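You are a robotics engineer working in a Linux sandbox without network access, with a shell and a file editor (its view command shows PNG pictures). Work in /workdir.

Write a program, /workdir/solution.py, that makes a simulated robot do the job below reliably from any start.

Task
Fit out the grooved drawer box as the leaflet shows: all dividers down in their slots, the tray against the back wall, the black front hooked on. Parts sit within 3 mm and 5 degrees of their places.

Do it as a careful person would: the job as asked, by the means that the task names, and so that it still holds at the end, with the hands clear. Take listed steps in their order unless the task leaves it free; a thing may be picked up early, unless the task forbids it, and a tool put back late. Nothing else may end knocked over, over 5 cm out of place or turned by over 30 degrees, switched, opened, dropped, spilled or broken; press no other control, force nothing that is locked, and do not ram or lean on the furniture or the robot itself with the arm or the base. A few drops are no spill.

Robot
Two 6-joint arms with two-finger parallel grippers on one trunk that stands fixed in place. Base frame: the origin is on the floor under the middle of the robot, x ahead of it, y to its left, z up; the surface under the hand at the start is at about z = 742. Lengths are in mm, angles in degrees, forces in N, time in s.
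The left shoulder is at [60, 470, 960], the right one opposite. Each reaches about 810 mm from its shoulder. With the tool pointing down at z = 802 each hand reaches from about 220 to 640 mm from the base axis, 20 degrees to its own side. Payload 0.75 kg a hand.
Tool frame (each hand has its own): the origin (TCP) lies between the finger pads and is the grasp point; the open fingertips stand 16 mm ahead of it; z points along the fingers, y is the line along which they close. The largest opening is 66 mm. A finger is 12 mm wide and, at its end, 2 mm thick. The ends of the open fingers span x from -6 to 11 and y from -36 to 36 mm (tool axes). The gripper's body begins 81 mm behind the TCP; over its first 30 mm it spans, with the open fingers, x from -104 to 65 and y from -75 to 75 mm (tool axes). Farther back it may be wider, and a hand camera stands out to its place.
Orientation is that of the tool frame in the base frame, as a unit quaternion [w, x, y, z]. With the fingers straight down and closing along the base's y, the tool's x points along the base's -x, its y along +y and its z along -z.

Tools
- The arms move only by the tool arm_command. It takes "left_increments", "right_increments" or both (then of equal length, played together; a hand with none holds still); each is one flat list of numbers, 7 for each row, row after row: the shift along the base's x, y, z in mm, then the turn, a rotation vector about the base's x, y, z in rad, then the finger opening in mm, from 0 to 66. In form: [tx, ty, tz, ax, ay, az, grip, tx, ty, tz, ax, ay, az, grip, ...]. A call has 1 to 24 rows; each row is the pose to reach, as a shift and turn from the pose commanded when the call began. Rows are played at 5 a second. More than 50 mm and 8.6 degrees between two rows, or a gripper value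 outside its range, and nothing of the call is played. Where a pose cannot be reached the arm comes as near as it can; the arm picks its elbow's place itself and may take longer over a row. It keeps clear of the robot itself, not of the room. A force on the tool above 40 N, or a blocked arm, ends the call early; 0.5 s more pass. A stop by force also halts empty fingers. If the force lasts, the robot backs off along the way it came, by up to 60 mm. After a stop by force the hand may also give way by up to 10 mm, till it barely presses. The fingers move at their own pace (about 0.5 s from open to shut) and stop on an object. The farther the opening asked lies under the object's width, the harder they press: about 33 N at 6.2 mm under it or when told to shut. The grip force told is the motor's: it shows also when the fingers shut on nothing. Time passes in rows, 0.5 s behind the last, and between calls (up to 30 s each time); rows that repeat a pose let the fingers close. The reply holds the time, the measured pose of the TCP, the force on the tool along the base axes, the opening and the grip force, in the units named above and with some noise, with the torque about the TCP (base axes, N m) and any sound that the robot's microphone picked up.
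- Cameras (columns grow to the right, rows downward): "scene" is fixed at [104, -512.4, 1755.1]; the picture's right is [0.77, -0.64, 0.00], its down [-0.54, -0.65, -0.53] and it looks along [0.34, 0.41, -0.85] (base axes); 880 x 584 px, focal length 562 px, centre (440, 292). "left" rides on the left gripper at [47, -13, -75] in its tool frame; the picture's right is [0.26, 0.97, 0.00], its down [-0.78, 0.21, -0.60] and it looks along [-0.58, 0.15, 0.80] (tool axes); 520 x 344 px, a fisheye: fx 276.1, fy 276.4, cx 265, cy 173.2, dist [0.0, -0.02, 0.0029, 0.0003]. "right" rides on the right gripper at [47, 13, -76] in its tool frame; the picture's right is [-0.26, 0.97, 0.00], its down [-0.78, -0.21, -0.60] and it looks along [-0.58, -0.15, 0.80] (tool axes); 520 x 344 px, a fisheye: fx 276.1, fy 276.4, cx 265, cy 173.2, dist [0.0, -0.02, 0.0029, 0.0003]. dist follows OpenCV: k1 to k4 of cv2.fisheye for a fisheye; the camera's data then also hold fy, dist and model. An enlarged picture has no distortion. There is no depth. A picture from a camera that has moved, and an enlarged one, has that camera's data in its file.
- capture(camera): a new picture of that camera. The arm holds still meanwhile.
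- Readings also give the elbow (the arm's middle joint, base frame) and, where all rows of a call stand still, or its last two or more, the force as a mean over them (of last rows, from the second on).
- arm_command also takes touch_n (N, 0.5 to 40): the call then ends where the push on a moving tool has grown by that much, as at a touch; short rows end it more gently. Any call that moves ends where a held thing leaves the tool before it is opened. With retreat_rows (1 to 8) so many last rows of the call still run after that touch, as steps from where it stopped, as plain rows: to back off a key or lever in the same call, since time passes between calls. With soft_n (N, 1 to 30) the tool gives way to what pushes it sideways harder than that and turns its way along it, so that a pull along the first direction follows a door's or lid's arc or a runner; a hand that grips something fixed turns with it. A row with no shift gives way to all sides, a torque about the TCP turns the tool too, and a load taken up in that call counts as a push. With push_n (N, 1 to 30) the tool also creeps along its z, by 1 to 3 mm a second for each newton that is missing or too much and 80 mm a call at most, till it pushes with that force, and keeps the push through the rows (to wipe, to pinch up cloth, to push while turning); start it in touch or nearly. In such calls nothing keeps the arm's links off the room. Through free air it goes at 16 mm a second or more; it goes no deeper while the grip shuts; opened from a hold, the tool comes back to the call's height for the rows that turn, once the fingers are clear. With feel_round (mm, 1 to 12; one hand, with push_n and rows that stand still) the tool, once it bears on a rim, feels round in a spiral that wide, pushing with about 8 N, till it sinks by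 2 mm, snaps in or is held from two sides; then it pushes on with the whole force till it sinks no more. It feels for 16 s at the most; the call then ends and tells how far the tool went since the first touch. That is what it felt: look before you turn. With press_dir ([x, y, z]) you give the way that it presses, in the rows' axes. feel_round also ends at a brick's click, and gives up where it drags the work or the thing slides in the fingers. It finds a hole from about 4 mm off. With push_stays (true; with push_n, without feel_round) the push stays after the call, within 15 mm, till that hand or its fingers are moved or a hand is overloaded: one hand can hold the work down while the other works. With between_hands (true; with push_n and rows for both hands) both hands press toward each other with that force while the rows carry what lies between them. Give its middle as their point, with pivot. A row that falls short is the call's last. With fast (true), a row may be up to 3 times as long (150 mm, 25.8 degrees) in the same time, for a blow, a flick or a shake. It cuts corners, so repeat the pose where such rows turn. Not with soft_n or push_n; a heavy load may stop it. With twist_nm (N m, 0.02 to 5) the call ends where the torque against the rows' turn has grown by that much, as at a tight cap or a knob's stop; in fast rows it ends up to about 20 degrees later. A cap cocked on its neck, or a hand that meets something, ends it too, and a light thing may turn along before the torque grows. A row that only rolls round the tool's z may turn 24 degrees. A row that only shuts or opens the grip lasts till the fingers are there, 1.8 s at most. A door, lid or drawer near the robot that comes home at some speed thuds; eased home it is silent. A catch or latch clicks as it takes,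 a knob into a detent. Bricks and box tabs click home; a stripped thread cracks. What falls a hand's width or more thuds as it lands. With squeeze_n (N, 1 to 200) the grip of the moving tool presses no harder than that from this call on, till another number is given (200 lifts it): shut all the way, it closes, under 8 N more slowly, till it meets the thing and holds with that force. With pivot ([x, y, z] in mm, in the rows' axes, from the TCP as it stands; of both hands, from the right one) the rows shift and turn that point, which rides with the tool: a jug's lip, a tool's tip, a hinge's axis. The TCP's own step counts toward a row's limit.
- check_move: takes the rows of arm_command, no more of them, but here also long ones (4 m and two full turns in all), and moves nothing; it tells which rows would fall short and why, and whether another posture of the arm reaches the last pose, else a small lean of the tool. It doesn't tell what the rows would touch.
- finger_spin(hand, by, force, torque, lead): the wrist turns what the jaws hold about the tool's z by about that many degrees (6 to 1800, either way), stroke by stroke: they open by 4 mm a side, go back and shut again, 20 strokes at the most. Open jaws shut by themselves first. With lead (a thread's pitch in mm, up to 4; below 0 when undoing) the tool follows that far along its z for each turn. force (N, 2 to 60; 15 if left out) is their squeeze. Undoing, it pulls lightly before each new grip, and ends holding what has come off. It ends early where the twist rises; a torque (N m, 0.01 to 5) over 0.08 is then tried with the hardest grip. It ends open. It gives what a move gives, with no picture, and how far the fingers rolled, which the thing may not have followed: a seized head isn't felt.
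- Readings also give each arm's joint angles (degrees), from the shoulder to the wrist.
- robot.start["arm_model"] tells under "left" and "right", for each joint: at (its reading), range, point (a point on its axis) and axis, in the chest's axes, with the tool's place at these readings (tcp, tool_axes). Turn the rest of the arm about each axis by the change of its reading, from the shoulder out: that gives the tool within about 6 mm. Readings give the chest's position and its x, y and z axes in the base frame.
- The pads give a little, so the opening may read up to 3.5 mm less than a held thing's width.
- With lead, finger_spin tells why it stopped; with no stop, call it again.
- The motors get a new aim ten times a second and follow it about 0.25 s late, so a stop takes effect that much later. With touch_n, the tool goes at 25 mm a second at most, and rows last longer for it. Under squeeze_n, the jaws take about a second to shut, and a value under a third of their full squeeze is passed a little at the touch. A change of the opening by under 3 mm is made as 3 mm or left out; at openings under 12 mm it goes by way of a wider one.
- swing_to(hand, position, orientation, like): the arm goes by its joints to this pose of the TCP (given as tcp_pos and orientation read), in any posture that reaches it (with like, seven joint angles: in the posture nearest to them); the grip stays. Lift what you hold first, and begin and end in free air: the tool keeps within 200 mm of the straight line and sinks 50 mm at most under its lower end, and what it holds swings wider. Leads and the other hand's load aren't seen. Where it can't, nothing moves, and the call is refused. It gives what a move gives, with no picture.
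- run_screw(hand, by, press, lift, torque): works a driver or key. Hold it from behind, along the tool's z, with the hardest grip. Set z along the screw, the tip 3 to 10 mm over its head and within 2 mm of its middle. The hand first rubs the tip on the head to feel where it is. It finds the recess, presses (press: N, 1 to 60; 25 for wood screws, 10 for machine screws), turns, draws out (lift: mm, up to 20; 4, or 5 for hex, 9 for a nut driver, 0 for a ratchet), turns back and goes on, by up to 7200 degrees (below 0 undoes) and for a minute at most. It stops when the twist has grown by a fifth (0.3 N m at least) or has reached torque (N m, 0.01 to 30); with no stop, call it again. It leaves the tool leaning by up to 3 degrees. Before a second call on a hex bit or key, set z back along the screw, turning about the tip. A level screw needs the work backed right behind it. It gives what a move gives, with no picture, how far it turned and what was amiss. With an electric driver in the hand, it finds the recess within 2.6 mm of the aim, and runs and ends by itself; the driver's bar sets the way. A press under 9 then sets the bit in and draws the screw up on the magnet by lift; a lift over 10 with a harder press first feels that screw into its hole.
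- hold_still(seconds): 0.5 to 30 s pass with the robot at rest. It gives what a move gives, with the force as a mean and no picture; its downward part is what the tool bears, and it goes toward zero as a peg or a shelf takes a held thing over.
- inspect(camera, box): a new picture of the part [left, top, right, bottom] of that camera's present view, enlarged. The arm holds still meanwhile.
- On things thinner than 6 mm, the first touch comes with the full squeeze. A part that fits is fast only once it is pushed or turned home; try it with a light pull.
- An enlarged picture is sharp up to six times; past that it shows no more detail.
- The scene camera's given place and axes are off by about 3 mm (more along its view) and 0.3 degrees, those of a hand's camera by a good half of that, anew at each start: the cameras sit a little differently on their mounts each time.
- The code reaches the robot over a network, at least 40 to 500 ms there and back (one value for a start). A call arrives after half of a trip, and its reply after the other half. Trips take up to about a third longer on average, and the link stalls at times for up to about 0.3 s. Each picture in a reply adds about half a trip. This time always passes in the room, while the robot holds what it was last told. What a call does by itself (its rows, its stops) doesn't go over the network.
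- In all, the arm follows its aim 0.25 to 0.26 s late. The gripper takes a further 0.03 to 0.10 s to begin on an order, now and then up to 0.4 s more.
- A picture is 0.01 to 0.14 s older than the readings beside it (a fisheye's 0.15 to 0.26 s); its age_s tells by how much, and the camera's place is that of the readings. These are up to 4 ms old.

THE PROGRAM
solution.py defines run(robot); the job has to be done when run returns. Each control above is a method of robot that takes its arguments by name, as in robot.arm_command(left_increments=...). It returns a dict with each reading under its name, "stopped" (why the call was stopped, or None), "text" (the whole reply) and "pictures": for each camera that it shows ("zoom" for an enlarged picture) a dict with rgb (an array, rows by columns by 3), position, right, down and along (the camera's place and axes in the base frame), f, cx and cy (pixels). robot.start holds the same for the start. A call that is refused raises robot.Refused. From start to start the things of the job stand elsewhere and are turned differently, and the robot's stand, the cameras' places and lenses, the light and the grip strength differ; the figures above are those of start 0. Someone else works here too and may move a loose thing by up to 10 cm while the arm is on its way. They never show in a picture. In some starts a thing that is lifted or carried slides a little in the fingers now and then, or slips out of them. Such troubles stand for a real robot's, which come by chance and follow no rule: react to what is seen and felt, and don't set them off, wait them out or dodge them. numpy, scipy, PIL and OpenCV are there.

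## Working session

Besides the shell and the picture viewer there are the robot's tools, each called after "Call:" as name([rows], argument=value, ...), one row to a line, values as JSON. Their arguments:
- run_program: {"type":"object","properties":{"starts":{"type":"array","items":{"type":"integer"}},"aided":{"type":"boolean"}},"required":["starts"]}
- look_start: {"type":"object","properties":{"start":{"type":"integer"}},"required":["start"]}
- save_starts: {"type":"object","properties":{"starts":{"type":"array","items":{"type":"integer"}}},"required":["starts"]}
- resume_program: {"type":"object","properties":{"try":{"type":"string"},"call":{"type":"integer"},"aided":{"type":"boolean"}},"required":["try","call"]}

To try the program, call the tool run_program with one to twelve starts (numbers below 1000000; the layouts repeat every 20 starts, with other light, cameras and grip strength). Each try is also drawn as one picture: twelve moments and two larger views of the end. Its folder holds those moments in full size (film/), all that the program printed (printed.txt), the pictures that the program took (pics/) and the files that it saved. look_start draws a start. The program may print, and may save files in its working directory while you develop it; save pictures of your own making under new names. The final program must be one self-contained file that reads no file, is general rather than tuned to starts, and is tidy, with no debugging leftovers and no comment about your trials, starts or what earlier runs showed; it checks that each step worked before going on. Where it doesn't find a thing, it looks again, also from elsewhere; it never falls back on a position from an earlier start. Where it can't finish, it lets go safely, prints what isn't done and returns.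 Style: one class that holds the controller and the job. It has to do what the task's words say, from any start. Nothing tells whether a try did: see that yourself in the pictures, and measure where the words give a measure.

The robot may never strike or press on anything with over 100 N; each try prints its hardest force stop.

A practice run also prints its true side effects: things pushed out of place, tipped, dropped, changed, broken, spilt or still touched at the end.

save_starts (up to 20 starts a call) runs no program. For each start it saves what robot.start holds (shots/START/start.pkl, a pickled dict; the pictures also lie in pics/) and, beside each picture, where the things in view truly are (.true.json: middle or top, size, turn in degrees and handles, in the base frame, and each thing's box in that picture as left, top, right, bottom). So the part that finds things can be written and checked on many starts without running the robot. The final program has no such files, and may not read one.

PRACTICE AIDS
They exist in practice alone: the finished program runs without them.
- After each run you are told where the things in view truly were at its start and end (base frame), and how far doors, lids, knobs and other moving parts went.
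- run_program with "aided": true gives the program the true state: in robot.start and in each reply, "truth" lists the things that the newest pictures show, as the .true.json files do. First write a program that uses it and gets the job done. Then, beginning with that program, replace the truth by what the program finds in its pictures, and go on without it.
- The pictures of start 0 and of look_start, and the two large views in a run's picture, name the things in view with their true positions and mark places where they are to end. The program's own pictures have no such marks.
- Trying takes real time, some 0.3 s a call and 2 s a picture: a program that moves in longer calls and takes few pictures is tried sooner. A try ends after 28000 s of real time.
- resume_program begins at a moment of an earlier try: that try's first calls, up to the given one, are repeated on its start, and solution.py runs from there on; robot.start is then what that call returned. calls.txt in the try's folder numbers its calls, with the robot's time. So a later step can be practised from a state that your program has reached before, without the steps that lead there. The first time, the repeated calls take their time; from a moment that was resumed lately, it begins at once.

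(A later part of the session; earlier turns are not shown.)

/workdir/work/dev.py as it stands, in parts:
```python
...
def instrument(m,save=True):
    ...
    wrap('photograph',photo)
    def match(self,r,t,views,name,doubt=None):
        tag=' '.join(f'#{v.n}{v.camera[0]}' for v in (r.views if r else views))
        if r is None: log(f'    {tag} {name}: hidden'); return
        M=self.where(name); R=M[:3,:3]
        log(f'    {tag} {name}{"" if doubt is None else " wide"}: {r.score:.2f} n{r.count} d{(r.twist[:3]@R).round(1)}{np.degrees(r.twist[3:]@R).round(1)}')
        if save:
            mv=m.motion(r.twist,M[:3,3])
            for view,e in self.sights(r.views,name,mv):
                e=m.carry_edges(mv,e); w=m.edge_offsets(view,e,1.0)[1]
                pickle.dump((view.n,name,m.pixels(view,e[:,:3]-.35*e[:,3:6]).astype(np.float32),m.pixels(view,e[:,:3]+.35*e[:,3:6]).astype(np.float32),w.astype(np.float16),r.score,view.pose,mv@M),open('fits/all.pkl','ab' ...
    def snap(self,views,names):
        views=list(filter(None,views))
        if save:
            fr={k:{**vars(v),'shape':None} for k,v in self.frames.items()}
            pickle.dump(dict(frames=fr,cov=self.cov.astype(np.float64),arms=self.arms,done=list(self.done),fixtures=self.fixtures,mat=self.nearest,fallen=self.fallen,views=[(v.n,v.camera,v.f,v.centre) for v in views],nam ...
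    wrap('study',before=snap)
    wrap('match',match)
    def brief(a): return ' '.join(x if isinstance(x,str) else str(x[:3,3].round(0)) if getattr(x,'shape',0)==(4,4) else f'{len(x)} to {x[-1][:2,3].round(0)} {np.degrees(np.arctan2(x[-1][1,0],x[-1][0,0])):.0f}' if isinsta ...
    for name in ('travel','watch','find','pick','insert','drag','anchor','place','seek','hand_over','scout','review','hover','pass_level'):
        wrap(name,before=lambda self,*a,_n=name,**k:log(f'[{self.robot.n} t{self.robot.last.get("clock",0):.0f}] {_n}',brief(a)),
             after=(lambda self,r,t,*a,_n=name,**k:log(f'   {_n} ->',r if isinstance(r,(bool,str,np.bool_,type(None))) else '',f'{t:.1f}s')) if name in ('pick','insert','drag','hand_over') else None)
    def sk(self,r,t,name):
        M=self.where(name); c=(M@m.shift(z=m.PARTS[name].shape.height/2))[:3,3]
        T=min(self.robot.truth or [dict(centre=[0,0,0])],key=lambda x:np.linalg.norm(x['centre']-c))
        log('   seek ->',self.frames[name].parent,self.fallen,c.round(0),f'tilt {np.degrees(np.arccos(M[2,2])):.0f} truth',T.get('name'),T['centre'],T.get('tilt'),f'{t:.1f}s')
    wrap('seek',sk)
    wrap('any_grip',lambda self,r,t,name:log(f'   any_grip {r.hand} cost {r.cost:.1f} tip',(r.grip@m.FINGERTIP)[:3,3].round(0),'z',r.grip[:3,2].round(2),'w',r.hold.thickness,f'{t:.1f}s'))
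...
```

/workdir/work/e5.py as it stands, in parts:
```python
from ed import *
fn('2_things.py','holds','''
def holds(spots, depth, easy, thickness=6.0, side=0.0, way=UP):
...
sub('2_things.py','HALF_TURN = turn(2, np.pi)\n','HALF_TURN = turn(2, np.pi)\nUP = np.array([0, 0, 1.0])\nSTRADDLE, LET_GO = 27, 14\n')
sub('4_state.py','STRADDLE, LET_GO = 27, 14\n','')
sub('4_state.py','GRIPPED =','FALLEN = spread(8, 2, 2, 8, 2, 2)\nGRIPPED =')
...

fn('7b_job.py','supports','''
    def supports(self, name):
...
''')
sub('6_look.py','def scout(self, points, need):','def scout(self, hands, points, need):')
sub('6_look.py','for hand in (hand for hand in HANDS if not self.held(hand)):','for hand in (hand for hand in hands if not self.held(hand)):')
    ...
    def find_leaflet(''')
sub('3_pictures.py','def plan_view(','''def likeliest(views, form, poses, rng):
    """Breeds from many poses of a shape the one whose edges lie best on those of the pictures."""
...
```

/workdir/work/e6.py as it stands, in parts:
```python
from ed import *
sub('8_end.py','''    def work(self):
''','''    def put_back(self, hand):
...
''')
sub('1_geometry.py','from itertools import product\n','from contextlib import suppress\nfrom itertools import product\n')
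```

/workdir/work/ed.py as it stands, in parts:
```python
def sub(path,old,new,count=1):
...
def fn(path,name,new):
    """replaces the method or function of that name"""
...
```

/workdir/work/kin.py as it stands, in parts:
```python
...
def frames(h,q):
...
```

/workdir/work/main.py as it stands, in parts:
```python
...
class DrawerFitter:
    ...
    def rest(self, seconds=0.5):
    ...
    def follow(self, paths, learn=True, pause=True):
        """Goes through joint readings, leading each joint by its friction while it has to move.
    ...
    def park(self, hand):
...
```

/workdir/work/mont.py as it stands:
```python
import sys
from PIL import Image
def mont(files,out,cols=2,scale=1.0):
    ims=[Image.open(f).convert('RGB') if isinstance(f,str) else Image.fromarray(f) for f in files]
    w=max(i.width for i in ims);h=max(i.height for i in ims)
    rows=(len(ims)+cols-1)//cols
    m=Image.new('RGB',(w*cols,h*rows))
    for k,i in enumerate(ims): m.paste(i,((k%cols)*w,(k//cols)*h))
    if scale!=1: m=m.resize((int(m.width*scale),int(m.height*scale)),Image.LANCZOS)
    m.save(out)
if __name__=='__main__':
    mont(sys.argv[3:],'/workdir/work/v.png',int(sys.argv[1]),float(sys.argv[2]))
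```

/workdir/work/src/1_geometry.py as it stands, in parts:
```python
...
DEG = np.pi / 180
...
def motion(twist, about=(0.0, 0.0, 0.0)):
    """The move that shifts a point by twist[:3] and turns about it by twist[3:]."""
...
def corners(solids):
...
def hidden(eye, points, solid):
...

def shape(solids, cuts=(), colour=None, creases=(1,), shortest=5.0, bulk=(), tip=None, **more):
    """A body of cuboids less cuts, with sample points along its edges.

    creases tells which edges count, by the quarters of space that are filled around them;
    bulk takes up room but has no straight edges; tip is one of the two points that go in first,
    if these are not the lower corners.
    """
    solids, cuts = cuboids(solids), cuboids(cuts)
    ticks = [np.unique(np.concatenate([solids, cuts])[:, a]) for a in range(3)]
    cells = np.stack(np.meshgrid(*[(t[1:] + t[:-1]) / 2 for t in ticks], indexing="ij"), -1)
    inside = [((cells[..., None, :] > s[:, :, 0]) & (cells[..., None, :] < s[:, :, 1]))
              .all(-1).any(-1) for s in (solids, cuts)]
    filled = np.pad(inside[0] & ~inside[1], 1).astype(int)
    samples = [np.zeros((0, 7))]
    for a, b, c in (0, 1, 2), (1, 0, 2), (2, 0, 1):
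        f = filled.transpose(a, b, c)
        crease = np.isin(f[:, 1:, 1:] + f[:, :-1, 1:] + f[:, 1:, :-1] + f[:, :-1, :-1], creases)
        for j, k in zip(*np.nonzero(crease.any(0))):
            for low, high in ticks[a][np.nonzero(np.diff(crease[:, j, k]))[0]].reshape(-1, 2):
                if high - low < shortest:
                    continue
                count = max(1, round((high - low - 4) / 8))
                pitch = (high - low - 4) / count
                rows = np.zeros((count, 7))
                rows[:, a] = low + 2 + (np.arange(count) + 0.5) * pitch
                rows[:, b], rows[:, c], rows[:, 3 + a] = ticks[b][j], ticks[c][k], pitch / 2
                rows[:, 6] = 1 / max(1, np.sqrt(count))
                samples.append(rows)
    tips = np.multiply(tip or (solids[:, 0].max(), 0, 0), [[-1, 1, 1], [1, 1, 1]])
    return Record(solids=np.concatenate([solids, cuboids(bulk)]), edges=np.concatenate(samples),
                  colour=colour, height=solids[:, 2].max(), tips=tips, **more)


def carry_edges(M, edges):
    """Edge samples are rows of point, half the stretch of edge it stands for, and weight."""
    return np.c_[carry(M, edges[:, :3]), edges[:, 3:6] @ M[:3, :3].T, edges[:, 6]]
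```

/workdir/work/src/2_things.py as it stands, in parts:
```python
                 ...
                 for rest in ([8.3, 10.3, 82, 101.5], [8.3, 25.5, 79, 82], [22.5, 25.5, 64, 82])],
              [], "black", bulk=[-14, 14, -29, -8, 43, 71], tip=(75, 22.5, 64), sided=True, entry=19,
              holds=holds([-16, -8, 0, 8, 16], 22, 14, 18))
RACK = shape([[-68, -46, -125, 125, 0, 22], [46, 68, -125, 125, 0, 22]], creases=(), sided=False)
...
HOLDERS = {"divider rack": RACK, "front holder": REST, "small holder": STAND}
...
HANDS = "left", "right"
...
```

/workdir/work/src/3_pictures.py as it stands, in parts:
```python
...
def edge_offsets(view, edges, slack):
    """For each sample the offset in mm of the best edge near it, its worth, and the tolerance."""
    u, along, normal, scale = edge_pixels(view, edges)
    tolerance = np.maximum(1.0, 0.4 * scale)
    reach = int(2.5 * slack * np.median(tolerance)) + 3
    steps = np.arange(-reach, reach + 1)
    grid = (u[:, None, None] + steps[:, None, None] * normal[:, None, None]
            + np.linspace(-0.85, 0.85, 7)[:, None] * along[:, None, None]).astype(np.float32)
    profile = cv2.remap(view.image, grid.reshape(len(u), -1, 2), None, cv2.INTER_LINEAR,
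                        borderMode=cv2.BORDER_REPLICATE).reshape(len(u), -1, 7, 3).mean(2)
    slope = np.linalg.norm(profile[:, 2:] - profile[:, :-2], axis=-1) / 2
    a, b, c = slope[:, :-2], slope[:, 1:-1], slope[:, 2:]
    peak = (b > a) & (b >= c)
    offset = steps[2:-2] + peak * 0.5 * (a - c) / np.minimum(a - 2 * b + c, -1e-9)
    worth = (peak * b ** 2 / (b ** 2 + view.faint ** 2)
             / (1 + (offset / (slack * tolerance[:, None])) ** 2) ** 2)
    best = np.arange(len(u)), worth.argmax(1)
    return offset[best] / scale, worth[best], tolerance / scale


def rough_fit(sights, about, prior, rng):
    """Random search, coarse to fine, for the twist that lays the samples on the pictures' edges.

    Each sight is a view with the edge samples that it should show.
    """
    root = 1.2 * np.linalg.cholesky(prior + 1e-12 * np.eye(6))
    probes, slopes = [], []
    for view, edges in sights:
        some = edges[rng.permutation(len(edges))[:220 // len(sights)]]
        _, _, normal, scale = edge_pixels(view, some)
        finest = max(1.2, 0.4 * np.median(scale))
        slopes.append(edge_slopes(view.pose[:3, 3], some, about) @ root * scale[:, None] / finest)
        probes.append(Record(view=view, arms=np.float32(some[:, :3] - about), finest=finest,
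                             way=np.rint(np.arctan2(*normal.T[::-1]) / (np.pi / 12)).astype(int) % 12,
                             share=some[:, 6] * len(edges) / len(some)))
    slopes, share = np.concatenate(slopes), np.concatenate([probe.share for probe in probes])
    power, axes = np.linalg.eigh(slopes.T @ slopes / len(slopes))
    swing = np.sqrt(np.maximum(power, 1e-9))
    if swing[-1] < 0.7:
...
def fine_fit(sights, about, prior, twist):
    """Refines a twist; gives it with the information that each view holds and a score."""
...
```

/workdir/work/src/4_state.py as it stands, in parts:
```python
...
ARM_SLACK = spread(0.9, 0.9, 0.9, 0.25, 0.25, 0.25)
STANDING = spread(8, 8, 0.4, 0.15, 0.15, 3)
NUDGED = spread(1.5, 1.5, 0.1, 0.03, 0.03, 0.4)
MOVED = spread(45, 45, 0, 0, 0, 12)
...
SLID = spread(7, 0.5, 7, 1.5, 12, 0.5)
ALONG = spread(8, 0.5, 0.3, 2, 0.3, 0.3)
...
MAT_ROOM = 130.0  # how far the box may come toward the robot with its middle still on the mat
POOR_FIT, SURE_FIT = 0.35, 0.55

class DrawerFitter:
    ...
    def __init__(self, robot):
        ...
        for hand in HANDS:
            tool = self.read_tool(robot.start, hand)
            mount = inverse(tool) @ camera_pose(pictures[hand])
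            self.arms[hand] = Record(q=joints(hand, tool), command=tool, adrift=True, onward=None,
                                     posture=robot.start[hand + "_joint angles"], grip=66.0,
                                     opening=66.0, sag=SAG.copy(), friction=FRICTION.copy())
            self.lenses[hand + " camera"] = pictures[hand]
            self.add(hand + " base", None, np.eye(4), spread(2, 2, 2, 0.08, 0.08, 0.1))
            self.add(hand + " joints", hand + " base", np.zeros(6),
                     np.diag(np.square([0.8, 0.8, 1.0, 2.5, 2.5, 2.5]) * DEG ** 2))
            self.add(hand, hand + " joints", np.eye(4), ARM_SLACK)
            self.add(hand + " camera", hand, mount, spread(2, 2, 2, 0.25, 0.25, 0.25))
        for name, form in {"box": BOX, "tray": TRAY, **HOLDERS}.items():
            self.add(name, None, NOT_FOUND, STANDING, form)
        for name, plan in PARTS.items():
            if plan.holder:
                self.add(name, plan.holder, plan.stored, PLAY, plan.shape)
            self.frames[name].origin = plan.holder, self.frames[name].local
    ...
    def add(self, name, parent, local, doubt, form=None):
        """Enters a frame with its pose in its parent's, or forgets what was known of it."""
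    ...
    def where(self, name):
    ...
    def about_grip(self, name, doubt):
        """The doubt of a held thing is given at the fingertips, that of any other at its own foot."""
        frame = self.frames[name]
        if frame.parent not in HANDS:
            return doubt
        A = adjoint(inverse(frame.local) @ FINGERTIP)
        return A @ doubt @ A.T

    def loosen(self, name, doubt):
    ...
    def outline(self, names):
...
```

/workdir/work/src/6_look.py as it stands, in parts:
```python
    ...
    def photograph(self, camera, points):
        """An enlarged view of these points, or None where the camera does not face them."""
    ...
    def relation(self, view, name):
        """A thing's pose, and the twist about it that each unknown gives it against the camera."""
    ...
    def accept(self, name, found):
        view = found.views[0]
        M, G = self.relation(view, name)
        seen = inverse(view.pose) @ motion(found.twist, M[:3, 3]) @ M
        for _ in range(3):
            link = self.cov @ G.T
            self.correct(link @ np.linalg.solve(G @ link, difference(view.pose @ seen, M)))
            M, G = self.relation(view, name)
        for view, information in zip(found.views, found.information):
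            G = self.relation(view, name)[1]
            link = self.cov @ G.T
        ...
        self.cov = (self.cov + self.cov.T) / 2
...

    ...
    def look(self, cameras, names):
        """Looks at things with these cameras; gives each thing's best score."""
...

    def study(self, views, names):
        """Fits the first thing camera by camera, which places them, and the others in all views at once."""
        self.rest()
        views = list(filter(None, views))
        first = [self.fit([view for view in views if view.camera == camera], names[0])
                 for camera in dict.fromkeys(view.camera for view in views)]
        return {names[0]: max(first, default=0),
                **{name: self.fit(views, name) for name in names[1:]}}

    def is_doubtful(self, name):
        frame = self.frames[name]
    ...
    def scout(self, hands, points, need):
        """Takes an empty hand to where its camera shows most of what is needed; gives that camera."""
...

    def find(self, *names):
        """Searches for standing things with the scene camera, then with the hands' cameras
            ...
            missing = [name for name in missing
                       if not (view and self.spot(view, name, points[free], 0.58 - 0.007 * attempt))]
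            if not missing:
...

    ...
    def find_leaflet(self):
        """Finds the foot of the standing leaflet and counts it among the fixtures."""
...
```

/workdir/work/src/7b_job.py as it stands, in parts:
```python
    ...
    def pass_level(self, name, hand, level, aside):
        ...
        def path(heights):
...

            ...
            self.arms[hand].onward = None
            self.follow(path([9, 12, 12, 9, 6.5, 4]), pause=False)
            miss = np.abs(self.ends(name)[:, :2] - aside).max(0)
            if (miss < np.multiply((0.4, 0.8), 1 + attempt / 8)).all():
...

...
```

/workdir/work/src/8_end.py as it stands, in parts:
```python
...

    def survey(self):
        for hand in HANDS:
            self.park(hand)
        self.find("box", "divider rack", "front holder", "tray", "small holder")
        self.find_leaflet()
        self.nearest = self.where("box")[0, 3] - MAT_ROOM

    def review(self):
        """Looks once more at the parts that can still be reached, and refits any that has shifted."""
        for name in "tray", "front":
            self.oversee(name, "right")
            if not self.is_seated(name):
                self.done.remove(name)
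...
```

```bash
cd /workdir/work; cp -r src src_022; cat > e7.py <<'E'
from ed import *
# edge tolerance per shape
sub('1_geometry.py','shortest=5.0, bulk=(), tip=None, **more):','shortest=5.0, bevel=0.4, bulk=(), tip=None, **more):')
sub('1_geometry.py','''    creases tells which edges count, by the quarters of space that are filled around them;
    bulk takes up room but has no straight edges; tip is one of the two points that go in first,
    if these are not the lower corners.''','''    creases tells which edges count, by the quarters of space that are filled around them, and
    bevel how blunt they are; bulk takes up room but has no straight edges; tip is one of the two
    points that go in first, if these are not the lower corners.''')
sub('1_geometry.py','samples = [np.zeros((0, 7))]','samples = [np.zeros((0, 8))]')
sub('1_geometry.py','rows = np.zeros((count, 7))','rows = np.zeros((count, 8))')
sub('1_geometry.py','rows[:, 6] = 1 / max(1, np.sqrt(count))','rows[:, 6:] = 1 / np.sqrt(count), bevel')
sub('1_geometry.py','half the stretch of edge it stands for, and weight.','half the stretch of edge it stands for, weight and bevel.')
sub('1_geometry.py','@ M[:3, :3].T, edges[:, 6]]','@ M[:3, :3].T, edges[:, 6:]]')
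sub('2_things.py','[], "black", bulk=[-14, 14, -29, -8, 43, 71], tip=(75, 22.5, 64), sided=True, entry=19,\n              holds','[], "black", bevel=0.8, bulk=[-14, 14, -29, -8, 43, 71], tip=(75, 22.5, 64),\n              sided=True, entry=19, holds')
sub('3_pictures.py','tolerance = np.maximum(1.0, 0.4 * scale)','tolerance = np.maximum(1.0, edges[:, 7] * scale)')
sub('3_pictures.py','finest = max(1.2, 0.4 * np.median(scale))','finest = max(1.2, np.median(some[:, 7] * scale))')
# doubts
sub('4_state.py','''STANDING = ''','''JOINT_ERRORS = np.diag(np.square([0.8, 0.8, 1.0, 2.5, 2.5, 2.5]) * DEG ** 2)
STANDING = ''')
sub('4_state.py','''self.add(hand + " joints", hand + " base", np.zeros(6),
                     np.diag(np.square([0.8, 0.8, 1.0, 2.5, 2.5, 2.5]) * DEG ** 2))''','''self.add(hand + " joints", hand + " base", np.zeros(6), JOINT_ERRORS)''')
sub('4_state.py','POOR_FIT, SURE_FIT = 0.35, 0.55','POOR_FIT, SURE_FIT = 0.4, 0.55')
sub('4_state.py','''        if frame.parent not in HANDS:
            return doubt''','''        if frame.parent not in HANDS or not frame.shape:
            return doubt''')
fn('6_look.py','match','''
    def match(self, views, name, suspect=None, doubt=None):
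        """Where these views show a thing, with some more doubt on a frame; None if too little shows."""
        sights = self.sights(views, name)
        if not sights:
            return None
        M, G = self.relation(sights[0][0], name)
        prior = G @ self.cov @ G.T
        if suspect:
            H = G[:, self.frames[suspect].at]
            prior += H @ self.about_grip(suspect, doubt) @ H.T
        twist = rough_fit(sights, M[:3, 3], prior, self.rng)
        sights = self.sights(views, name, motion(twist, M[:3, 3]))
        return fine_fit(sights, M[:3, 3], prior, twist) if sights else None
''')
sub('6_look.py','''        for view, information in zip(found.views, found.information):
''','''        trust = np.clip((found.score - POOR_FIT) / (SURE_FIT - POOR_FIT), 0.1, 1) ** 3
        for view, information in zip(found.views, trust * np.array(found.information)):
''')
fn('6_look.py','fit','''
    def fit(self, views, name, in_place=False):
        """Takes in what views show of a thing; gives the fit's score, or 0 if it is hidden.

        A poor fit is tried again, on the thought that the thing has moved or that the arm is misread.
        """
        found = self.match(views, name)
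        if found is None:
            return 0
        parent, camera, suspects = self.frames[name].parent, views[0].camera, []
        if parent in HANDS or found.score < SURE_FIT and not in_place:
            suspects.append((name, ALONG if parent in HOLDERS else SLID if parent else MOVED, 0.06))
        if parent is None and found.score < SURE_FIT and camera != "scene":
            suspects.append((camera.split()[0] + " joints", JOINT_ERRORS / 2, 0.12))
        best, blame = found.score, None
        for suspect, doubt, margin in suspects:
            other = self.match(views, name, suspect, doubt)
            if other and other.count > 0.7 * found.count:
                worth = other.score - 0.01 * other.surprise - margin
                if worth > max(best, POOR_FIT):
                    best, blame = worth, (other, suspect, doubt)
        if blame:
            found = blame[0]
            self.loosen(*blame[1:])
        if found.score > POOR_FIT:
            self.accept(name, found)
        return found.score
''')
fn('6_look.py','study','''
    def study(self, views, names):
        """Fits the first thing camera by camera, which places them, and the others in all views at once."""
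        self.rest()
        views, best = list(filter(None, views)), 0
        for camera in "scene", "left camera", "right camera":
            some = [view for view in views if view.camera == camera]
            best = max(best, self.fit(some, names[0], in_place=best > SURE_FIT + 0.1))
        return {names[0]: best, **{name: self.fit(views, name) for name in names[1:]}}
''')
sub('6_look.py','''    def find(self, *names):''','''    def calibrate(self, hand):
        """Learns how far an arm's readings are off, by looking at the box from two places."""
        points, good = self.outline(["box"]), 0
        for _ in range(6):
            view = self.photograph(self.scout([hand], points, np.ones(len(points))), points)
            self.rest()
            good += bool(view) and self.fit([view], "box", in_place=True) > SURE_FIT
            if good == 2:
                return
            self.look(["scene"], ["box"])

    def find(self, *names):''')
sub('6_look.py','0.58 - 0.007 * attempt','0.66 - 0.013 * attempt')
fn('8_end.py','survey','''
    def survey(self):
        for hand in HANDS:
            self.park(hand)
        self.find("box")
        for hand in HANDS:
            self.calibrate(hand)
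            self.park(hand)
        self.find("divider rack", "front holder", "tray", "small holder")
        self.find_leaflet()
        self.nearest = self.where("box")[0, 3] - MAT_ROOM
''')
sub('7b_job.py','''            self.follow(path([9, 12, 12, 9, 6.5, 4]), pause=False)
''','''            if not self.follow(path([9, 12, 12, 9, 6.5, 4]), pause=False):
                return
''')
E
python3 e7.py; python3 - <<'E'
s=open('/workdir/work/dev.py').read()
s=s.replace("def match(self,r,t,views,name,doubt=None):","def match(self,r,t,views,name,suspect=None,doubt=None):\n        if not views: return")
s=s.replace('''{"" if doubt is None else " wide"}''','''{"" if doubt is None else " wide" if suspect==name else " arm"}''')
s=s.replace("'scout','review'","'calibrate','review'")
open('/workdir/work/dev.py','w').write(s)
E
python3 dev.py; cat sol_survey.py
```

```text
import sys; sys.path.insert(0,'/workdir/work')
import dev, numpy as np
def run(robot):
    m,f=dev.start(robot)
    try: f.survey()
    except RuntimeError as e: print(e)
    finally: dev.state(m,f)
    print(f.robot.n,'calls',{n:f.where(n)[:2,3].round(0).tolist() for n in ("box", "divider rack", "front holder", "tray", "small holder")})
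```

```bash
cd /workdir/work; cat > e8.py <<'E'
from ed import *
sub('4_state.py',' or not frame.shape:',':')
sub('6_look.py','''            good += bool(view) and self.fit([view], "box", in_place=True) > SURE_FIT
            if good == 2:
                return
            self.look(["scene"], ["box"])
''','''            if view and self.fit([view], "box", in_place=True) > SURE_FIT:
                good += 1
            else:
                self.look(["scene"], ["box"])
            if good == 2:
                return
''')
E
python3 e8.py; python3 dev.py; cp sol_dev.py ../solution.py
```

```text
(no output)
```

Call:
run_program(starts=[86,104,107,108,109,114], aided=true)

```text
start 86: the program ran to its end; ended at 1423 s after 801 calls; force stops 0; side effects: none; picture: runs/023_start86/film.png
truly, at the start (base frame, mm): grooved drawer box middle [495.0, -35.0, 784.0], turned -90.0 degrees; long divider middle [542.0, 225.0, 769.0], turned -2.0 degrees; cross divider middle [544.0, 309.0, 769.0], turned -2.0 degrees; short divider middle [546.0, 393.0, 769.0], turned -2.0 degrees; long divider middle [543.0, 267.0, 769.0], turned -2.0 degrees; cross divider middle [545.0, 351.0, 769.0], turned -2.0 degrees; short divider middle [547.0, 435.0, 769.0], turned -2.0 degrees; top tray middle [567.0, -452.0, 755.0], turned -84.0 degrees; tray divider middle [349.0, -395.0, 761.0], turned 18.0 degrees; tray divider middle [363.0, -437.0, 761.0], turned 18.0 degrees; hook-on drawer front middle [498.0, -303.0, 805.0], turned -92.0 degrees; front holder middle [498.0, -304.0, 754.0], turned -92.0 degrees; small holder middle [356.0, -416.0, 747.0], turned -72.0 degrees; divider holder middle [545.0, 330.0, 751.0], turned -92.0 degrees
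truly, at the end (base frame, mm): grooved drawer box middle [402.0, -55.0, 784.0], turned 161.0 degrees; long divider middle [413.0, -20.0, 771.0], turned 161.0 degrees; cross divider middle [311.0, -25.0, 771.0], turned -109.0 degrees; short divider middle [445.0, -27.0, 771.0], turned 72.0 degrees; long divider middle [390.0, -90.0, 771.0], turned 161.0 degrees; cross divider middle [372.0, -46.0, 771.0], turned -108.0 degrees; short divider middle [481.0, -124.0, 771.0], turned -109.0 degrees; top tray middle [303.0, -21.0, 807.0], turned -19.0 degrees; tray divider middle [291.0, -53.0, 809.0], turned -19.0 degrees; tray divider middle [314.0, 13.0, 809.0], turned 161.0 degrees; hook-on drawer front middle [575.0, -115.0, 801.0], turned 161.0 degrees; white mailer left front ear middle [353.0, -820.0, 741.0], turned to -0.0 degrees (shut 90.0, open 0.0)
truly, parts that move: white mailer left front ear turns from 90 (shut) to 0 (open) degrees: -0 at the start, -0 to -0 on the way, -0 at the end; white mailer left inner wall turns from 90 (shut) to 0 (open) degrees: 0 at the start, 0 to 0 on the way, 0 at the end; white mailer left wall top turns from 90 (shut) to 0 (open) degrees: 0 at the start, 0 to 0 on the way, 0 at the end; white mailer left outer wall turns from 90 (shut) to 0 (open) degrees: 0 at the start, 0 to 0 on the way, 0 at the end; white mailer front wall turns from 90 (shut) to 0 (open) degrees: 0 at the start, 0 to 0 on the way, 0 at the end
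All parts are fitted.

start 104: the program crashed; ended at 982 s after 496 calls; force stops 0; side effects: org short2 is still touched; picture: runs/023_start104/film.png
truly, at the start (base frame, mm): grooved drawer box middle [506.0, 45.0, 784.0], turned 170.0 degrees; long divider middle [476.0, 249.0, 769.0], turned -9.0 degrees; cross divider middle [490.0, 332.0, 769.0], turned -9.0 degrees; short divider middle [504.0, 415.0, 769.0], turned -9.0 degrees; long divider middle [483.0, 290.0, 769.0], turned -9.0 degrees; cross divider middle [497.0, 373.0, 769.0], turned -9.0 degrees; short divider middle [510.0, 456.0, 769.0], turned -9.0 degrees; top tray middle [554.0, -449.0, 755.0], turned -84.0 degrees; tray divider middle [348.0, -388.0, 761.0], turned 1.0 degrees; tray divider middle [348.0, -432.0, 761.0], turned 1.0 degrees; hook-on drawer front middle [485.0, -306.0, 805.0], turned -89.0 degrees; divider holder middle [493.0, 352.0, 751.0], turned -99.0 degrees; front holder middle [485.0, -307.0, 754.0], turned -89.0 degrees; small holder middle [348.0, -410.0, 747.0], turned -89.0 degrees
truly, at the end (base frame, mm): grooved drawer box middle [404.0, 55.0, 784.0], turned -179.0 degrees; long divider middle [405.0, 91.0, 771.0], turned 1.0 degrees; cross divider middle [309.0, 53.0, 771.0], turned -89.0 degrees; short divider middle [437.0, 95.0, 771.0], turned 91.0 degrees; long divider middle [406.0, 17.0, 771.0], turned 1.0 degrees; cross divider middle [373.0, 53.0, 771.0], turned -89.0 degrees; short divider middle [502.0, 25.0, 811.0], turned -89.0 degrees; top tray middle [554.0, -449.0, 755.0], turned -84.0 degrees; tray divider middle [348.0, -388.0, 761.0], turned 1.0 degrees; tray divider middle [348.0, -432.0, 761.0], turned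 1.0 degrees; hook-on drawer front middle [485.0, -306.0, 805.0], turned -89.0 degrees; divider holder middle [493.0, 352.0, 751.0], turned -99.0 degrees; drawer leaflet middle [843.0, 57.0, 873.0], turned -95.0 degrees; front holder middle [485.0, -307.0, 754.0], turned -89.0 degrees
truly, parts that move: white mailer left inner wall turns from 90 (shut) to 0 (open) degrees: 0 at the start, 0 to 0 on the way, 0 at the end; white mailer left wall top turns from 90 (shut) to 0 (open) degrees: 0 at the start, 0 to 0 on the way, 0 at the end; white mailer left front ear turns from 90 (shut) to 0 (open) degrees: -0 at the start, -0 to -0 on the way, -0 at the end
Stopped: row 1 steps farther than a row can; nothing moved.
Traceback (most recent call last):
  File "solution.py", line 5, in run
    try: f.work()
         ~~~~~~^^
  File "/workdir/runs/023_start104/main.py", line 1981, in work
    self.put_back(hand)
    ~~~~~~~~~~~~~^^^^^^
  File "/workdir/runs/023_start104/main.py", line 1963, in put_back
    if not (np.isfinite(workable(hand, home)) and self.travel(hand, shift(z=45) @ home)):
                                                  ~~~~~~~~~~~^^^^^^^^^^^^^^^^^^^^^^^^^^
  File "/workdir/work/dev.py", line 50, in new
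    t=time.process_time(); r=old(self,*a,**k)
                             ~~~^^^^^^^^^^^^^
  File "/workdir/runs/023_start104/main.py", line 1007, in travel
    if self.follow({hand: path}, learn=False):
       ~~~~~~~~~~~^^^^^^^^^^^^^^^^^^^^^^^^^^^
  File "/workdir/work/dev.py", line 50, in new
    t=time.process_time(); r=old(self,*a,**k)
                             ~~~^^^^^^^^^^^^^
  File "/workdir/runs/023_start104/main.py", line 942, in follow
    if not self.play(rows):
           ~~~~~~~~~^^^^^^
  File "/workdir/runs/023_start104/main.py", line 909, in play
    if not self.note(self.robot.arm_command(**increments)):
                     ~~~~~~~~~~~~~~~~~~~~~~^^^^^^^^^^^^^^
  File "/workdir/work/dev.py", line 27, in call
    try: r=getattr(s._r,name)(**kw)
           ~~~~~~~~~~~~~~~~~~^^^^^^
Refused: row 1 steps farther than a row can; nothing moved

start 107: the program ran to its end; ended at 1799 s after 916 calls; force stops 1, the hardest at 40 N; side effects: none; picture: runs/023_start107/film.png
truly, at the start (base frame, mm): grooved drawer box middle [446.0, -140.0, 784.0], turned -177.0 degrees; long divider middle [468.0, 214.0, 769.0], turned 1.0 degrees; cross divider middle [466.0, 298.0, 769.0], turned 1.0 degrees; short divider middle [465.0, 382.0, 769.0], turned 1.0 degrees; long divider middle [467.0, 256.0, 769.0], turned 1.0 degrees; cross divider middle [465.0, 340.0, 769.0], turned 1.0 degrees; short divider middle [464.0, 424.0, 769.0], turned 1.0 degrees; top tray middle [567.0, -466.0, 755.0], turned -98.0 degrees; tray divider middle [337.0, -469.0, 761.0], turned -18.0 degrees; tray divider middle [324.0, -511.0, 761.0], turned -18.0 degrees; hook-on drawer front middle [492.0, -345.0, 805.0], turned -91.0 degrees; front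 holder middle [492.0, -346.0, 754.0], turned -91.0 degrees; divider holder middle [466.0, 319.0, 751.0], turned -89.0 degrees
truly, at the end (base frame, mm): grooved drawer box middle [411.0, -96.0, 784.0], turned 160.0 degrees; long divider middle [423.0, -62.0, 771.0], turned -20.0 degrees; cross divider middle [321.0, -64.0, 771.0], turned -110.0 degrees; short divider middle [455.0, -70.0, 771.0], turned 70.0 degrees; long divider middle [399.0, -132.0, 771.0], turned -20.0 degrees; cross divider middle [381.0, -86.0, 771.0], turned -110.0 degrees; short divider middle [489.0, -168.0, 771.0], turned -110.0 degrees; top tray middle [313.0, -60.0, 807.0], turned -20.0 degrees; tray divider middle [326.0, -27.0, 809.0], turned -20.0 degrees; tray divider middle [302.0, -93.0, 809.0], turned -20.0 degrees; hook-on drawer front middle [584.0, -157.0, 801.0], turned 160.0 degrees; white mailer left front ear middle [303.0, -870.0, 741.0], turned to -0.0 degrees (shut 90.0, open 0.0); divider holder middle [466.0, 318.0, 751.0], turned -89.0 degrees; small holder middle [330.0, -490.0, 747.0], turned -108.0 degrees; spare hinge pack middle [420.0, -685.0, 750.0], turned -10.0 degrees; white mailer left inner wall middle [400.0, -796.0, 741.0], turned to 0.0 degrees (shut 90.0, open 0.0)
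truly, parts that move: white mailer left inner wall turns from 90 (shut) to 0 (open) degrees: 0 at the start, 0 to 0 on the way, 0 at the end; white mailer left wall top turns from 90 (shut) to 0 (open) degrees: 0 at the start, 0 to 0 on the way, 0 at the end; white mailer left front ear turns from 90 (shut) to 0 (open) degrees: -0 at the start, -0 to -0 on the way, -0 at the end; white mailer left outer wall turns from 90 (shut) to 0 (open) degrees: 0 at the start, 0 to 0 on the way, 0 at the end
The cross divider 1 slipped out of the fingers.
The cross divider 1 slipped out of the fingers.
All parts are fitted.

start 108: the program ran to its end; ended at 1535 s after 791 calls; force stops 0; side effects: none; picture: runs/023_start108/film.png
truly, at the start (base frame, mm): grooved drawer box middle [496.0, -34.0, 784.0], turned 63.0 degrees; long divider middle [460.0, 256.0, 769.0], turned -11.0 degrees; cross divider middle [476.0, 338.0, 769.0], turned -11.0 degrees; short divider middle [493.0, 421.0, 769.0], turned -11.0 degrees; long divider middle [468.0, 297.0, 769.0], turned -11.0 degrees; cross divider middle [484.0, 380.0, 769.0], turned -11.0 degrees; short divider middle [501.0, 462.0, 769.0], turned -11.0 degrees; top tray middle [646.0, -433.0, 755.0], turned -98.0 degrees; tray divider middle [380.0, -354.0, 761.0], turned 24.0 degrees; tray divider middle [397.0, -395.0, 761.0], turned 24.0 degrees; hook-on drawer front middle [593.0, -294.0, 805.0], turned -90.0 degrees; divider holder middle [480.0, 359.0, 751.0], turned -101.0 degrees; small holder middle [388.0, -374.0, 747.0], turned -66.0 degrees; front holder middle [593.0, -295.0, 754.0], turned -90.0 degrees
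truly, at the end (base frame, mm): grooved drawer box middle [412.0, -82.0, 784.0], turned -71.0 degrees; long divider middle [377.0, -94.0, 771.0], turned 109.0 degrees; cross divider middle [443.0, -173.0, 771.0], turned 19.0 degrees; short divider middle [363.0, -65.0, 771.0], turned -161.0 degrees; long divider middle [447.0, -70.0, 771.0], turned 109.0 degrees; cross divider middle [423.0, -112.0, 771.0], turned 19.0 degrees; short divider middle [419.0, 22.0, 771.0], turned 19.0 degrees; top tray middle [446.0, -182.0, 807.0], turned 109.0 degrees; tray divider middle [413.0, -193.0, 809.0], turned 109.0 degrees; tray divider middle [479.0, -171.0, 809.0], turned 109.0 degrees; hook-on drawer front middle [352.0, 90.0, 801.0], turned -71.0 degrees; divider holder middle [480.0, 359.0, 751.0], turned -101.0 degrees; white mailer left front ear middle [353.0, -820.0, 741.0], turned to -0.0 degrees (shut 90.0, open 0.0)
truly, parts that move: white mailer left inner wall turns from 90 (shut) to 0 (open) degrees: 0 at the start, 0 to 0 on the way, 0 at the end; white mailer left front ear turns from 90 (shut) to 0 (open) degrees: -0 at the start, -0 to -0 on the way, -0 at the end; white mailer left wall top turns from 90 (shut) to 0 (open) degrees: 0 at the start, 0 to 0 on the way, 0 at the end; white mailer left outer wall turns from 90 (shut) to 0 (open) degrees: 0 at the start, 0 to 0 on the way, 0 at the end; white mailer left back ear turns from 90 (shut) to 0 (open) degrees: 0 at the start, 0 to 0 on the way, 0 at the end
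The cross divider 2 slipped out of the fingers.
All parts are fitted.

start 109: the program ran to its end; ended at 1334 s after 807 calls; force stops 0; side effects: none; picture: runs/023_start109/film.png
truly, at the start (base frame, mm): grooved drawer box middle [445.0, -35.0, 784.0], turned -90.0 degrees; long divider middle [508.0, 236.0, 769.0], turned -6.0 degrees; cross divider middle [518.0, 319.0, 769.0], turned -6.0 degrees; short divider middle [527.0, 403.0, 769.0], turned -6.0 degrees; long divider middle [513.0, 277.0, 769.0], turned -6.0 degrees; cross divider middle [522.0, 361.0, 769.0], turned -6.0 degrees; short divider middle [532.0, 444.0, 769.0], turned -6.0 degrees; top tray middle [538.0, -448.0, 755.0], turned -113.0 degrees; tray divider middle [323.0, -362.0, 761.0], turned 3.0 degrees; tray divider middle [326.0, -406.0, 761.0], turned 3.0 degrees; hook-on drawer front middle [432.0, -273.0, 805.0], turned -92.0 degrees; divider holder middle [520.0, 340.0, 751.0], turned -96.0 degrees; front holder middle [432.0, -274.0, 754.0], turned -92.0 degrees; small holder middle [324.0, -384.0, 747.0], turned -87.0 degrees
truly, at the end (base frame, mm): grooved drawer box middle [435.0, -87.0, 784.0], turned -6.0 degrees; long divider middle [431.0, -123.0, 771.0], turned -6.0 degrees; cross divider middle [531.0, -96.0, 771.0], turned 84.0 degrees; short divider middle [399.0, -124.0, 771.0], turned -96.0 degrees; long divider middle [439.0, -50.0, 771.0], turned -6.0 degrees; cross divider middle [467.0, -90.0, 771.0], turned 84.0 degrees; short divider middle [343.0, -37.0, 771.0], turned 84.0 degrees; top tray middle [539.0, -96.0, 807.0], turned -6.0 degrees; tray divider middle [536.0, -130.0, 809.0], turned -6.0 degrees; tray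 divider middle [543.0, -61.0, 809.0], turned 174.0 degrees; hook-on drawer front middle [253.0, -68.0, 801.0], turned -6.0 degrees; white mailer left front ear middle [303.0, -820.0, 741.0], turned to -0.0 degrees (shut 90.0, open 0.0); white mailer left inner wall middle [400.0, -746.0, 741.0], turned to 0.0 degrees (shut 90.0, open 0.0); white mailer left wall top middle [400.0, -780.0, 741.0], turned to 0.0 degrees (shut 90.0, open 0.0); spare hinge pack middle [420.0, -635.0, 750.0], turned -10.0 degrees; divider holder middle [520.0, 340.0, 751.0], turned -96.0 degrees
truly, parts that move: white mailer left inner wall turns from 90 (shut) to 0 (open) degrees: 0 at the start, 0 to 0 on the way, 0 at the end; white mailer left wall top turns from 90 (shut) to 0 (open) degrees: 0 at the start, 0 to 0 on the way, 0 at the end; white mailer left front ear turns from 90 (shut) to 0 (open) degrees: -0 at the start, -0 to -0 on the way, -0 at the end; white mailer left outer wall turns from 90 (shut) to 0 (open) degrees: 0 at the start, 0 to 0 on the way, 0 at the end
All parts are fitted.

start 114: the program ran to its end; ended at 1757 s after 823 calls; force stops 0; side effects: none; picture: runs/023_start114/film.png
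truly, at the start (base frame, mm): grooved drawer box middle [447.0, -89.0, 784.0], turned 3.0 degrees; long divider middle [421.0, 214.0, 769.0], turned -7.0 degrees; cross divider middle [431.0, 297.0, 769.0], turned -7.0 degrees; short divider middle [441.0, 381.0, 769.0], turned -7.0 degrees; long divider middle [426.0, 255.0, 769.0], turned -7.0 degrees; cross divider middle [436.0, 339.0, 769.0], turned -7.0 degrees; short divider middle [446.0, 422.0, 769.0], turned -7.0 degrees; top tray middle [562.0, -474.0, 755.0], turned -91.0 degrees; tray divider middle [329.0, -460.0, 761.0], turned -23.0 degrees; tray divider middle [312.0, -500.0, 761.0], turned -23.0 degrees; hook-on drawer front middle [405.0, -334.0, 805.0], turned -84.0 degrees; front holder middle [405.0, -335.0, 754.0], turned -84.0 degrees; divider holder middle [433.0, 318.0, 751.0], turned -97.0 degrees; drawer leaflet middle [754.0, -174.0, 873.0], turned -89.0 degrees; small holder middle [321.0, -480.0, 747.0], turned -113.0 degrees
truly, at the end (base frame, mm): grooved drawer box middle [411.0, -154.0, 784.0], turned 4.0 degrees; long divider middle [414.0, -191.0, 771.0], turned 4.0 degrees; cross divider middle [508.0, -147.0, 771.0], turned -86.0 degrees; short divider middle [383.0, -197.0, 771.0], turned -86.0 degrees; long divider middle [409.0, -117.0, 771.0], turned 4.0 degrees; cross divider middle [444.0, -152.0, 771.0], turned -86.0 degrees; short divider middle [313.0, -121.0, 771.0], turned 94.0 degrees; top tray middle [516.0, -145.0, 807.0], turned 4.0 degrees; tray divider middle [519.0, -180.0, 809.0], turned 5.0 degrees; tray divider middle [514.0, -110.0, 809.0], turned 4.0 degrees; hook-on drawer front middle [229.0, -168.0, 801.0], turned 4.0 degrees; white mailer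 left front ear middle [303.0, -870.0, 741.0], turned to -0.0 degrees (shut 90.0, open 0.0); divider holder middle [433.0, 318.0, 751.0], turned -97.0 degrees; small holder middle [321.0, -480.0, 747.0], turned -113.0 degrees; spare hinge pack middle [420.0, -685.0, 750.0], turned -10.0 degrees; white mailer left inner wall middle [400.0, -796.0, 741.0], turned to 0.0 degrees (shut 90.0, open 0.0)
truly, parts that move: white mailer left inner wall turns from 90 (shut) to 0 (open) degrees: 0 at the start, 0 to 0 on the way, 0 at the end; white mailer left wall top turns from 90 (shut) to 0 (open) degrees: 0 at the start, 0 to 0 on the way, 0 at the end; white mailer left outer wall turns from 90 (shut) to 0 (open) degrees: 0 at the start, 0 to 0 on the way, 0 at the end; white mailer left front ear turns from 90 (shut) to 0 (open) degrees: -0 at the start, -0 to -0 on the way, -0 at the end
All parts are fitted.
```

```bash
cd /workdir/work; python3 chk.py 023_start86 023_start104 023_start107 023_start108 023_start109 023_start114 | cut -c1-200; python3 hist.py 023; tail -60 ../runs/023_start104/log.txt | grep -v "^    #\|^  [a-z]" | cut -c1-170 | tail -22
```

```text
023_start86 err 1.0 0.3 1.3 1.4 0.5 1.5 0.3 1.0 0.7 0.7 | calls [112  67 101  64  56  55  94  52  51 106] drags 2 finds 2 pickfail 0 stops 0 recover 0 lack ['13', '10', '34', '25']
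023_start104 err 1.8 1.9 1.0 1.8 2.0 41.0 565.6 411.8 481.1 378.3 | calls [97 63 69 65 61 95] drags 1 finds 2 pickfail 0 stops 0 recover 0 lack []
023_start107 err 0.7 1.6 0.9 0.9 1.0 2.0 0.7 1.6 1.7 1.9 | calls [149  70 162  62  57  62 100  53  47 106] drags 3 finds 2 pickfail 0 stops 3 recover 0 lack ['29', '43', '20']
023_start108 err 0.3 0.3 0.3 0.6 0.4 0.1 0.7 1.1 0.3 1.5 | calls [107  65  94 101  55  53 100  40  41  81] drags 2 finds 2 pickfail 0 stops 1 recover 0 lack ['34', '31', '29', '22']
023_start109 err 0.5 0.6 1.2 0.4 0.2 0.8 2.0 2.2 2.8 0.6 | calls [111  74 101  72  60  57 123  43  52  72] drags 3 finds 2 pickfail 1 stops 0 recover 0 lack ['7', '7', '14']
023_start114 err 0.6 0.7 1.3 1.1 1.2 0.8 1.7 1.9 1.8 1.6 | calls [103  65  76  63  66  57 125  81  78  69] drags 3 finds 2 pickfail 0 stops 0 recover 0 lack ['21', '16', '20']
box            h   681 [  1   0   0   1   5  10  98 566]
box            s   515 [  0   0   0   1   0   0   0 514]
cross divider  h   32 [ 0  0  0  0  0  0  3 29]
cross divider  hs  141 [  0   0   1   0   1   2  12 125]
divider rack   h   85 [ 0  0  0  4 10  4 24 43]
divider rack   s   49 [ 0  0  0  0  0  3 15 31]
front          h   18 [ 0  0  0  0  1  1 11  5]
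front          hs  47 [ 0  0  0  0  0  0  5 42]
front holder   h   11 [0 0 0 0 1 2 6 2]
front holder   s   11 [ 0  0  0  0  0  0  0 11]
long divider   h   25 [ 0  0  1  0  3  1  9 11]
long divider   hs  124 [  0   0   0   0   0   0  15 109]
short divider  h   48 [ 0  0  0  0  0  0  0 48]
short divider  hs  106 [ 0  0  0  0  1  0  6 99]
small holder   h   21 [ 0  0  0  0  0  0  0 21]
small holder   s   16 [ 1  2  0  0  0  0  3 10]
tray           h   38 [ 0  0  0  0  0  2 15 21]
tray           hs  92 [ 0  0  0  0  0  1  9 82]
tray           s   11 [ 0  0  0  0  0  0  1 10]
tray divider   h   42 [ 0  0  0  0  0  0  2 40]
tray divider   hs  58 [ 0  0  0  0  0  0  1 57]
tray divider   s   1 [0 0 0 0 0 0 0 1]
    [473] ends short divider 2 [-0.5 -1.4 69.2] [-0.5 -2.2 68.8] roll -0.4 grip [-44.8  -0.2  17.7] p18.1 r-0.1 y-0.1 F[-3.9, 2.5, -1.8]
      [474] read [ 0.9  1.  54.3] [ 0.9  1.2 54.5]
      side short divider 2 13.4
    [476] ends short divider 2 [ 1.   1.2 55.3] [ 1.   1.4 56.1] roll 0.2 grip [-44.9  -0.2  16.8] p17.9 r-0.2 y-0.1 F[2.4, -1.4, -2.0]
      [477] read [ 0.  -0.3 43.2] [ 0.  -0.2 43.4]
      side short divider 2 13.2
    [479] ends short divider 2 [ 0.5 -0.3 44. ] [ 0.5 -0.4 43.9] roll 0.0 grip [-45.   -0.2  16.4] p18.2 r-0.2 y-0.2 F[-0.9, 0.2, -0.7]
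      [480] read [ 0.7  0.1 30.7] [ 0.7 -0.6 31.3]
      side short divider 2 13.3
    [482] ends short divider 2 [ 0.9  0.1 31.1] [ 0.9 -0.6 32.5] roll 0.0 grip [-45.1  -0.2  16.1] p17.9 r-0.2 y-0.2 F[-2.2, 0.6, -1.1]
      [483] read [ 3.7  1.6 27.8] [ 3.7  1.3 29.8]
      side short divider 2 13.3
    [485] ends short divider 2 [ 3.4  1.7 27. ] [ 0.9  1.  54.1] roll 0.7 grip [-42.5  -0.2  11.7] p8.1 r-0.2 y-0.3 F[-0.3, -0.1, 6.7]
[486 t960] watch right short divider 2 True
[486 t960] travel right [ 249.    6. 1033.]
      side short divider 2 16.6
      side short divider 2 18.5
    [494] ends short divider 2 [-12.3   0.2  53.9] [-14.7   0.5  27.3] roll -0.1 grip [-34.   -0.1  23.9] p18.7 r-0.2 y-0.1 F[2.7, -2.9, -0.6]
[494 t981] pass_level short divider 2 left 54.05861906741842 (np.float64(-0.8), 0.0)
REFUSED 495 arm_command row 1 steps farther than a row can; nothing moved
[495 t981] travel left [464. 462. 832.]
REFUSED 496 arm_command row 1 steps farther than a row can; nothing moved
```

```bash
cd /workdir/work; sed -n '/\[480\] read/,/REFUSED/p' ../runs/023_start104/log.txt | cut -c1-150; python3 tr.py 023_start104 480 494 short | cut -c1-200; python3 fits.py 023_start104 481 484 490 492 493 -s 0.9
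```

```text
      [480] read [ 0.7  0.1 30.7] [ 0.7 -0.6 31.3]
    #481r box: 0.88 n123 d[ 0.  -0.  -0.1][-0. -0.  0.]
    #481r short divider 2: 0.92 n39 d[ 0.2 -0.1  0.5][-0.  -0.3  0. ]
    #481r short divider 2 wide: 0.93 n43 d[ 0.7 -0.1  5. ][ 0.1 -5.1 -0. ]
      side short divider 2 13.3
    [482] ends short divider 2 [ 0.9  0.1 31.1] [ 0.9 -0.6 32.5] roll 0.0 grip [-45.1  -0.2  16.1] p17.9 r-0.2 y-0.2 F[-2.2, 0.6, -1.1]
      [483] read [ 3.7  1.6 27.8] [ 3.7  1.3 29.8]
    #484r box: 0.84 n128 d[-0.3  0.6 -0.2][ 0.  0. -0.]
    #484r short divider 2: 0.73 n42 d[1.  0.  2.3][-0.1 -2.7 -0.1]
    #484r short divider 2 wide: 0.84 n44 d[-1.3  0.  11.8][ 0.  -9.8 -0.1]
      side short divider 2 13.3
    [485] ends short divider 2 [ 3.4  1.7 27. ] [ 0.9  1.  54.1] roll 0.7 grip [-42.5  -0.2  11.7] p8.1 r-0.2 y-0.3 F[-0.3, -0.1, 6.7]
[486 t960] watch right short divider 2 True
[486 t960] travel right [ 249.    6. 1033.]
    #490r box: 0.75 n265 d[ 0.7 -0.8 -0. ][ 0.  -0.1  0.1]
    #490r short divider 2: 0.18 n55 d[-9.1 -0.2 -5.1][-0.1  0.8  0. ]
    #490r short divider 2 wide: 0.71 n53 d[-12.5  -0.1 -17.6][ 0.4 10.4  0. ]
      side short divider 2 16.6
    #493s box: 0.90 n55 d[ 0.1 -0.5 -0.1][-0. -0.  0.]
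    #492r box: 0.84 n117 d[0.1 0.  0. ][-0. -0. -0.]
    #492r #493s short divider 2: 0.79 n66 d[-0.2  0.3 -0.7][-0.4  0.2  0.1]
    #492r #493s short divider 2 wide: 0.79 n66 d[-0.2  0.4 -0.7][-0.5  0.3  0.1]
      side short divider 2 18.5
    [494] ends short divider 2 [-12.3   0.2  53.9] [-14.7   0.5  27.3] roll -0.1 grip [-34.   -0.1  23.9] p18.7 r-0.2 y-0.1 F[2.7, -2.9, -0.6]
[494 t981] pass_level short divider 2 left 54.05861906741842 (np.float64(-0.8), 0.0)
REFUSED 495 arm_command row 1 steps farther than a row can; nothing moved
480 arm_com t950 L[497  57 814] o4.9 F[-3  3 -2] [([437.0, 95.0, 771.0], 91.0, 1), ([501.0, 26.0, 794.0], -89.0, 1)]
481 inspect [([437.0, 95.0, 771.0], 91.0, 1), ([501.0, 26.0, 794.0], -89.0, 1)]
482 hold_st t951 L[497  57 814] o4.9 F[-2  1 -1] R[ 511 -229 1055] o65.8 F[1 0 0] [([437.0, 95.0, 771.0], 91.0, 1), ([501.0, 26.0, 794.0], -89.0, 1)]
483 arm_com t954 L[498  54 811] o4.9 F[1 0 4] [([437.0, 95.0, 771.0], 91.0, 0), ([502.0, 23.0, 792.0], -89.0, 0)]
484 inspect [([437.0, 95.0, 771.0], 91.0, 0), ([502.0, 22.0, 792.0], -89.0, 0)]
485 hold_st t956 L[498  54 811] o4.9 F[0 0 7] R[ 511 -229 1055] o65.8 F[ 0  0 -1] [([437.0, 95.0, 771.0], 91.0, 0), ([502.0, 22.0, 791.0], -89.0, 0)]
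486 arm_com t960 L[498  52 837] o4.9 F[ 8 -7 -1] [([437.0, 95.0, 771.0], 91.0, 0), ([502.0, 25.0, 811.0], -89.0, 11)]
487 arm_com t967 R[ 430 -121 1020] o65.8 F[12 10  3] [([437.0, 95.0, 771.0], 91.0, 0), ([501.0, 25.0, 811.0], -89.0, 11)]
488 arm_com t972 R[ 326  -34 1019] o65.8 F[ 7 13  2] [([437.0, 95.0, 771.0], 91.0, 0), ([501.0, 25.0, 811.0], -89.0, 11)]
489 arm_com t977 R[ 250    9 1032] o65.8 F[ 2 11  2] [([437.0, 95.0, 771.0], 91.0, 0), ([502.0, 25.0, 811.0], -89.0, 11)]
490 inspect [([437.0, 95.0, 771.0], 91.0, 0), ([502.0, 25.0, 811.0], -89.0, 11)]
491 hold_st t979 L[498  52 838] o4.9 F[ 3 -2 -1] R[ 250    9 1032] o65.8 F[ 3 10  3] [([437.0, 95.0, 771.0], 91.0, 0), ([502.0, 25.0, 811.0], -89.0, 11)]
492 inspect [([437.0, 95.0, 771.0], 91.0, 0), ([502.0, 25.0, 811.0], -89.0, 11)]
493 inspect [([437.0, 95.0, 771.0], 91.0, 0), ([502.0, 25.0, 811.0], -89.0, 11)]
494 hold_st t981 L[498  52 838] o4.9 F[ 3 -3 -1] R[ 250    9 1032] o65.8 F[2 9 2] [([437.0, 95.0, 771.0], 91.0, 0), ([502.0, 25.0, 811.0], -89.0, 11)]
```

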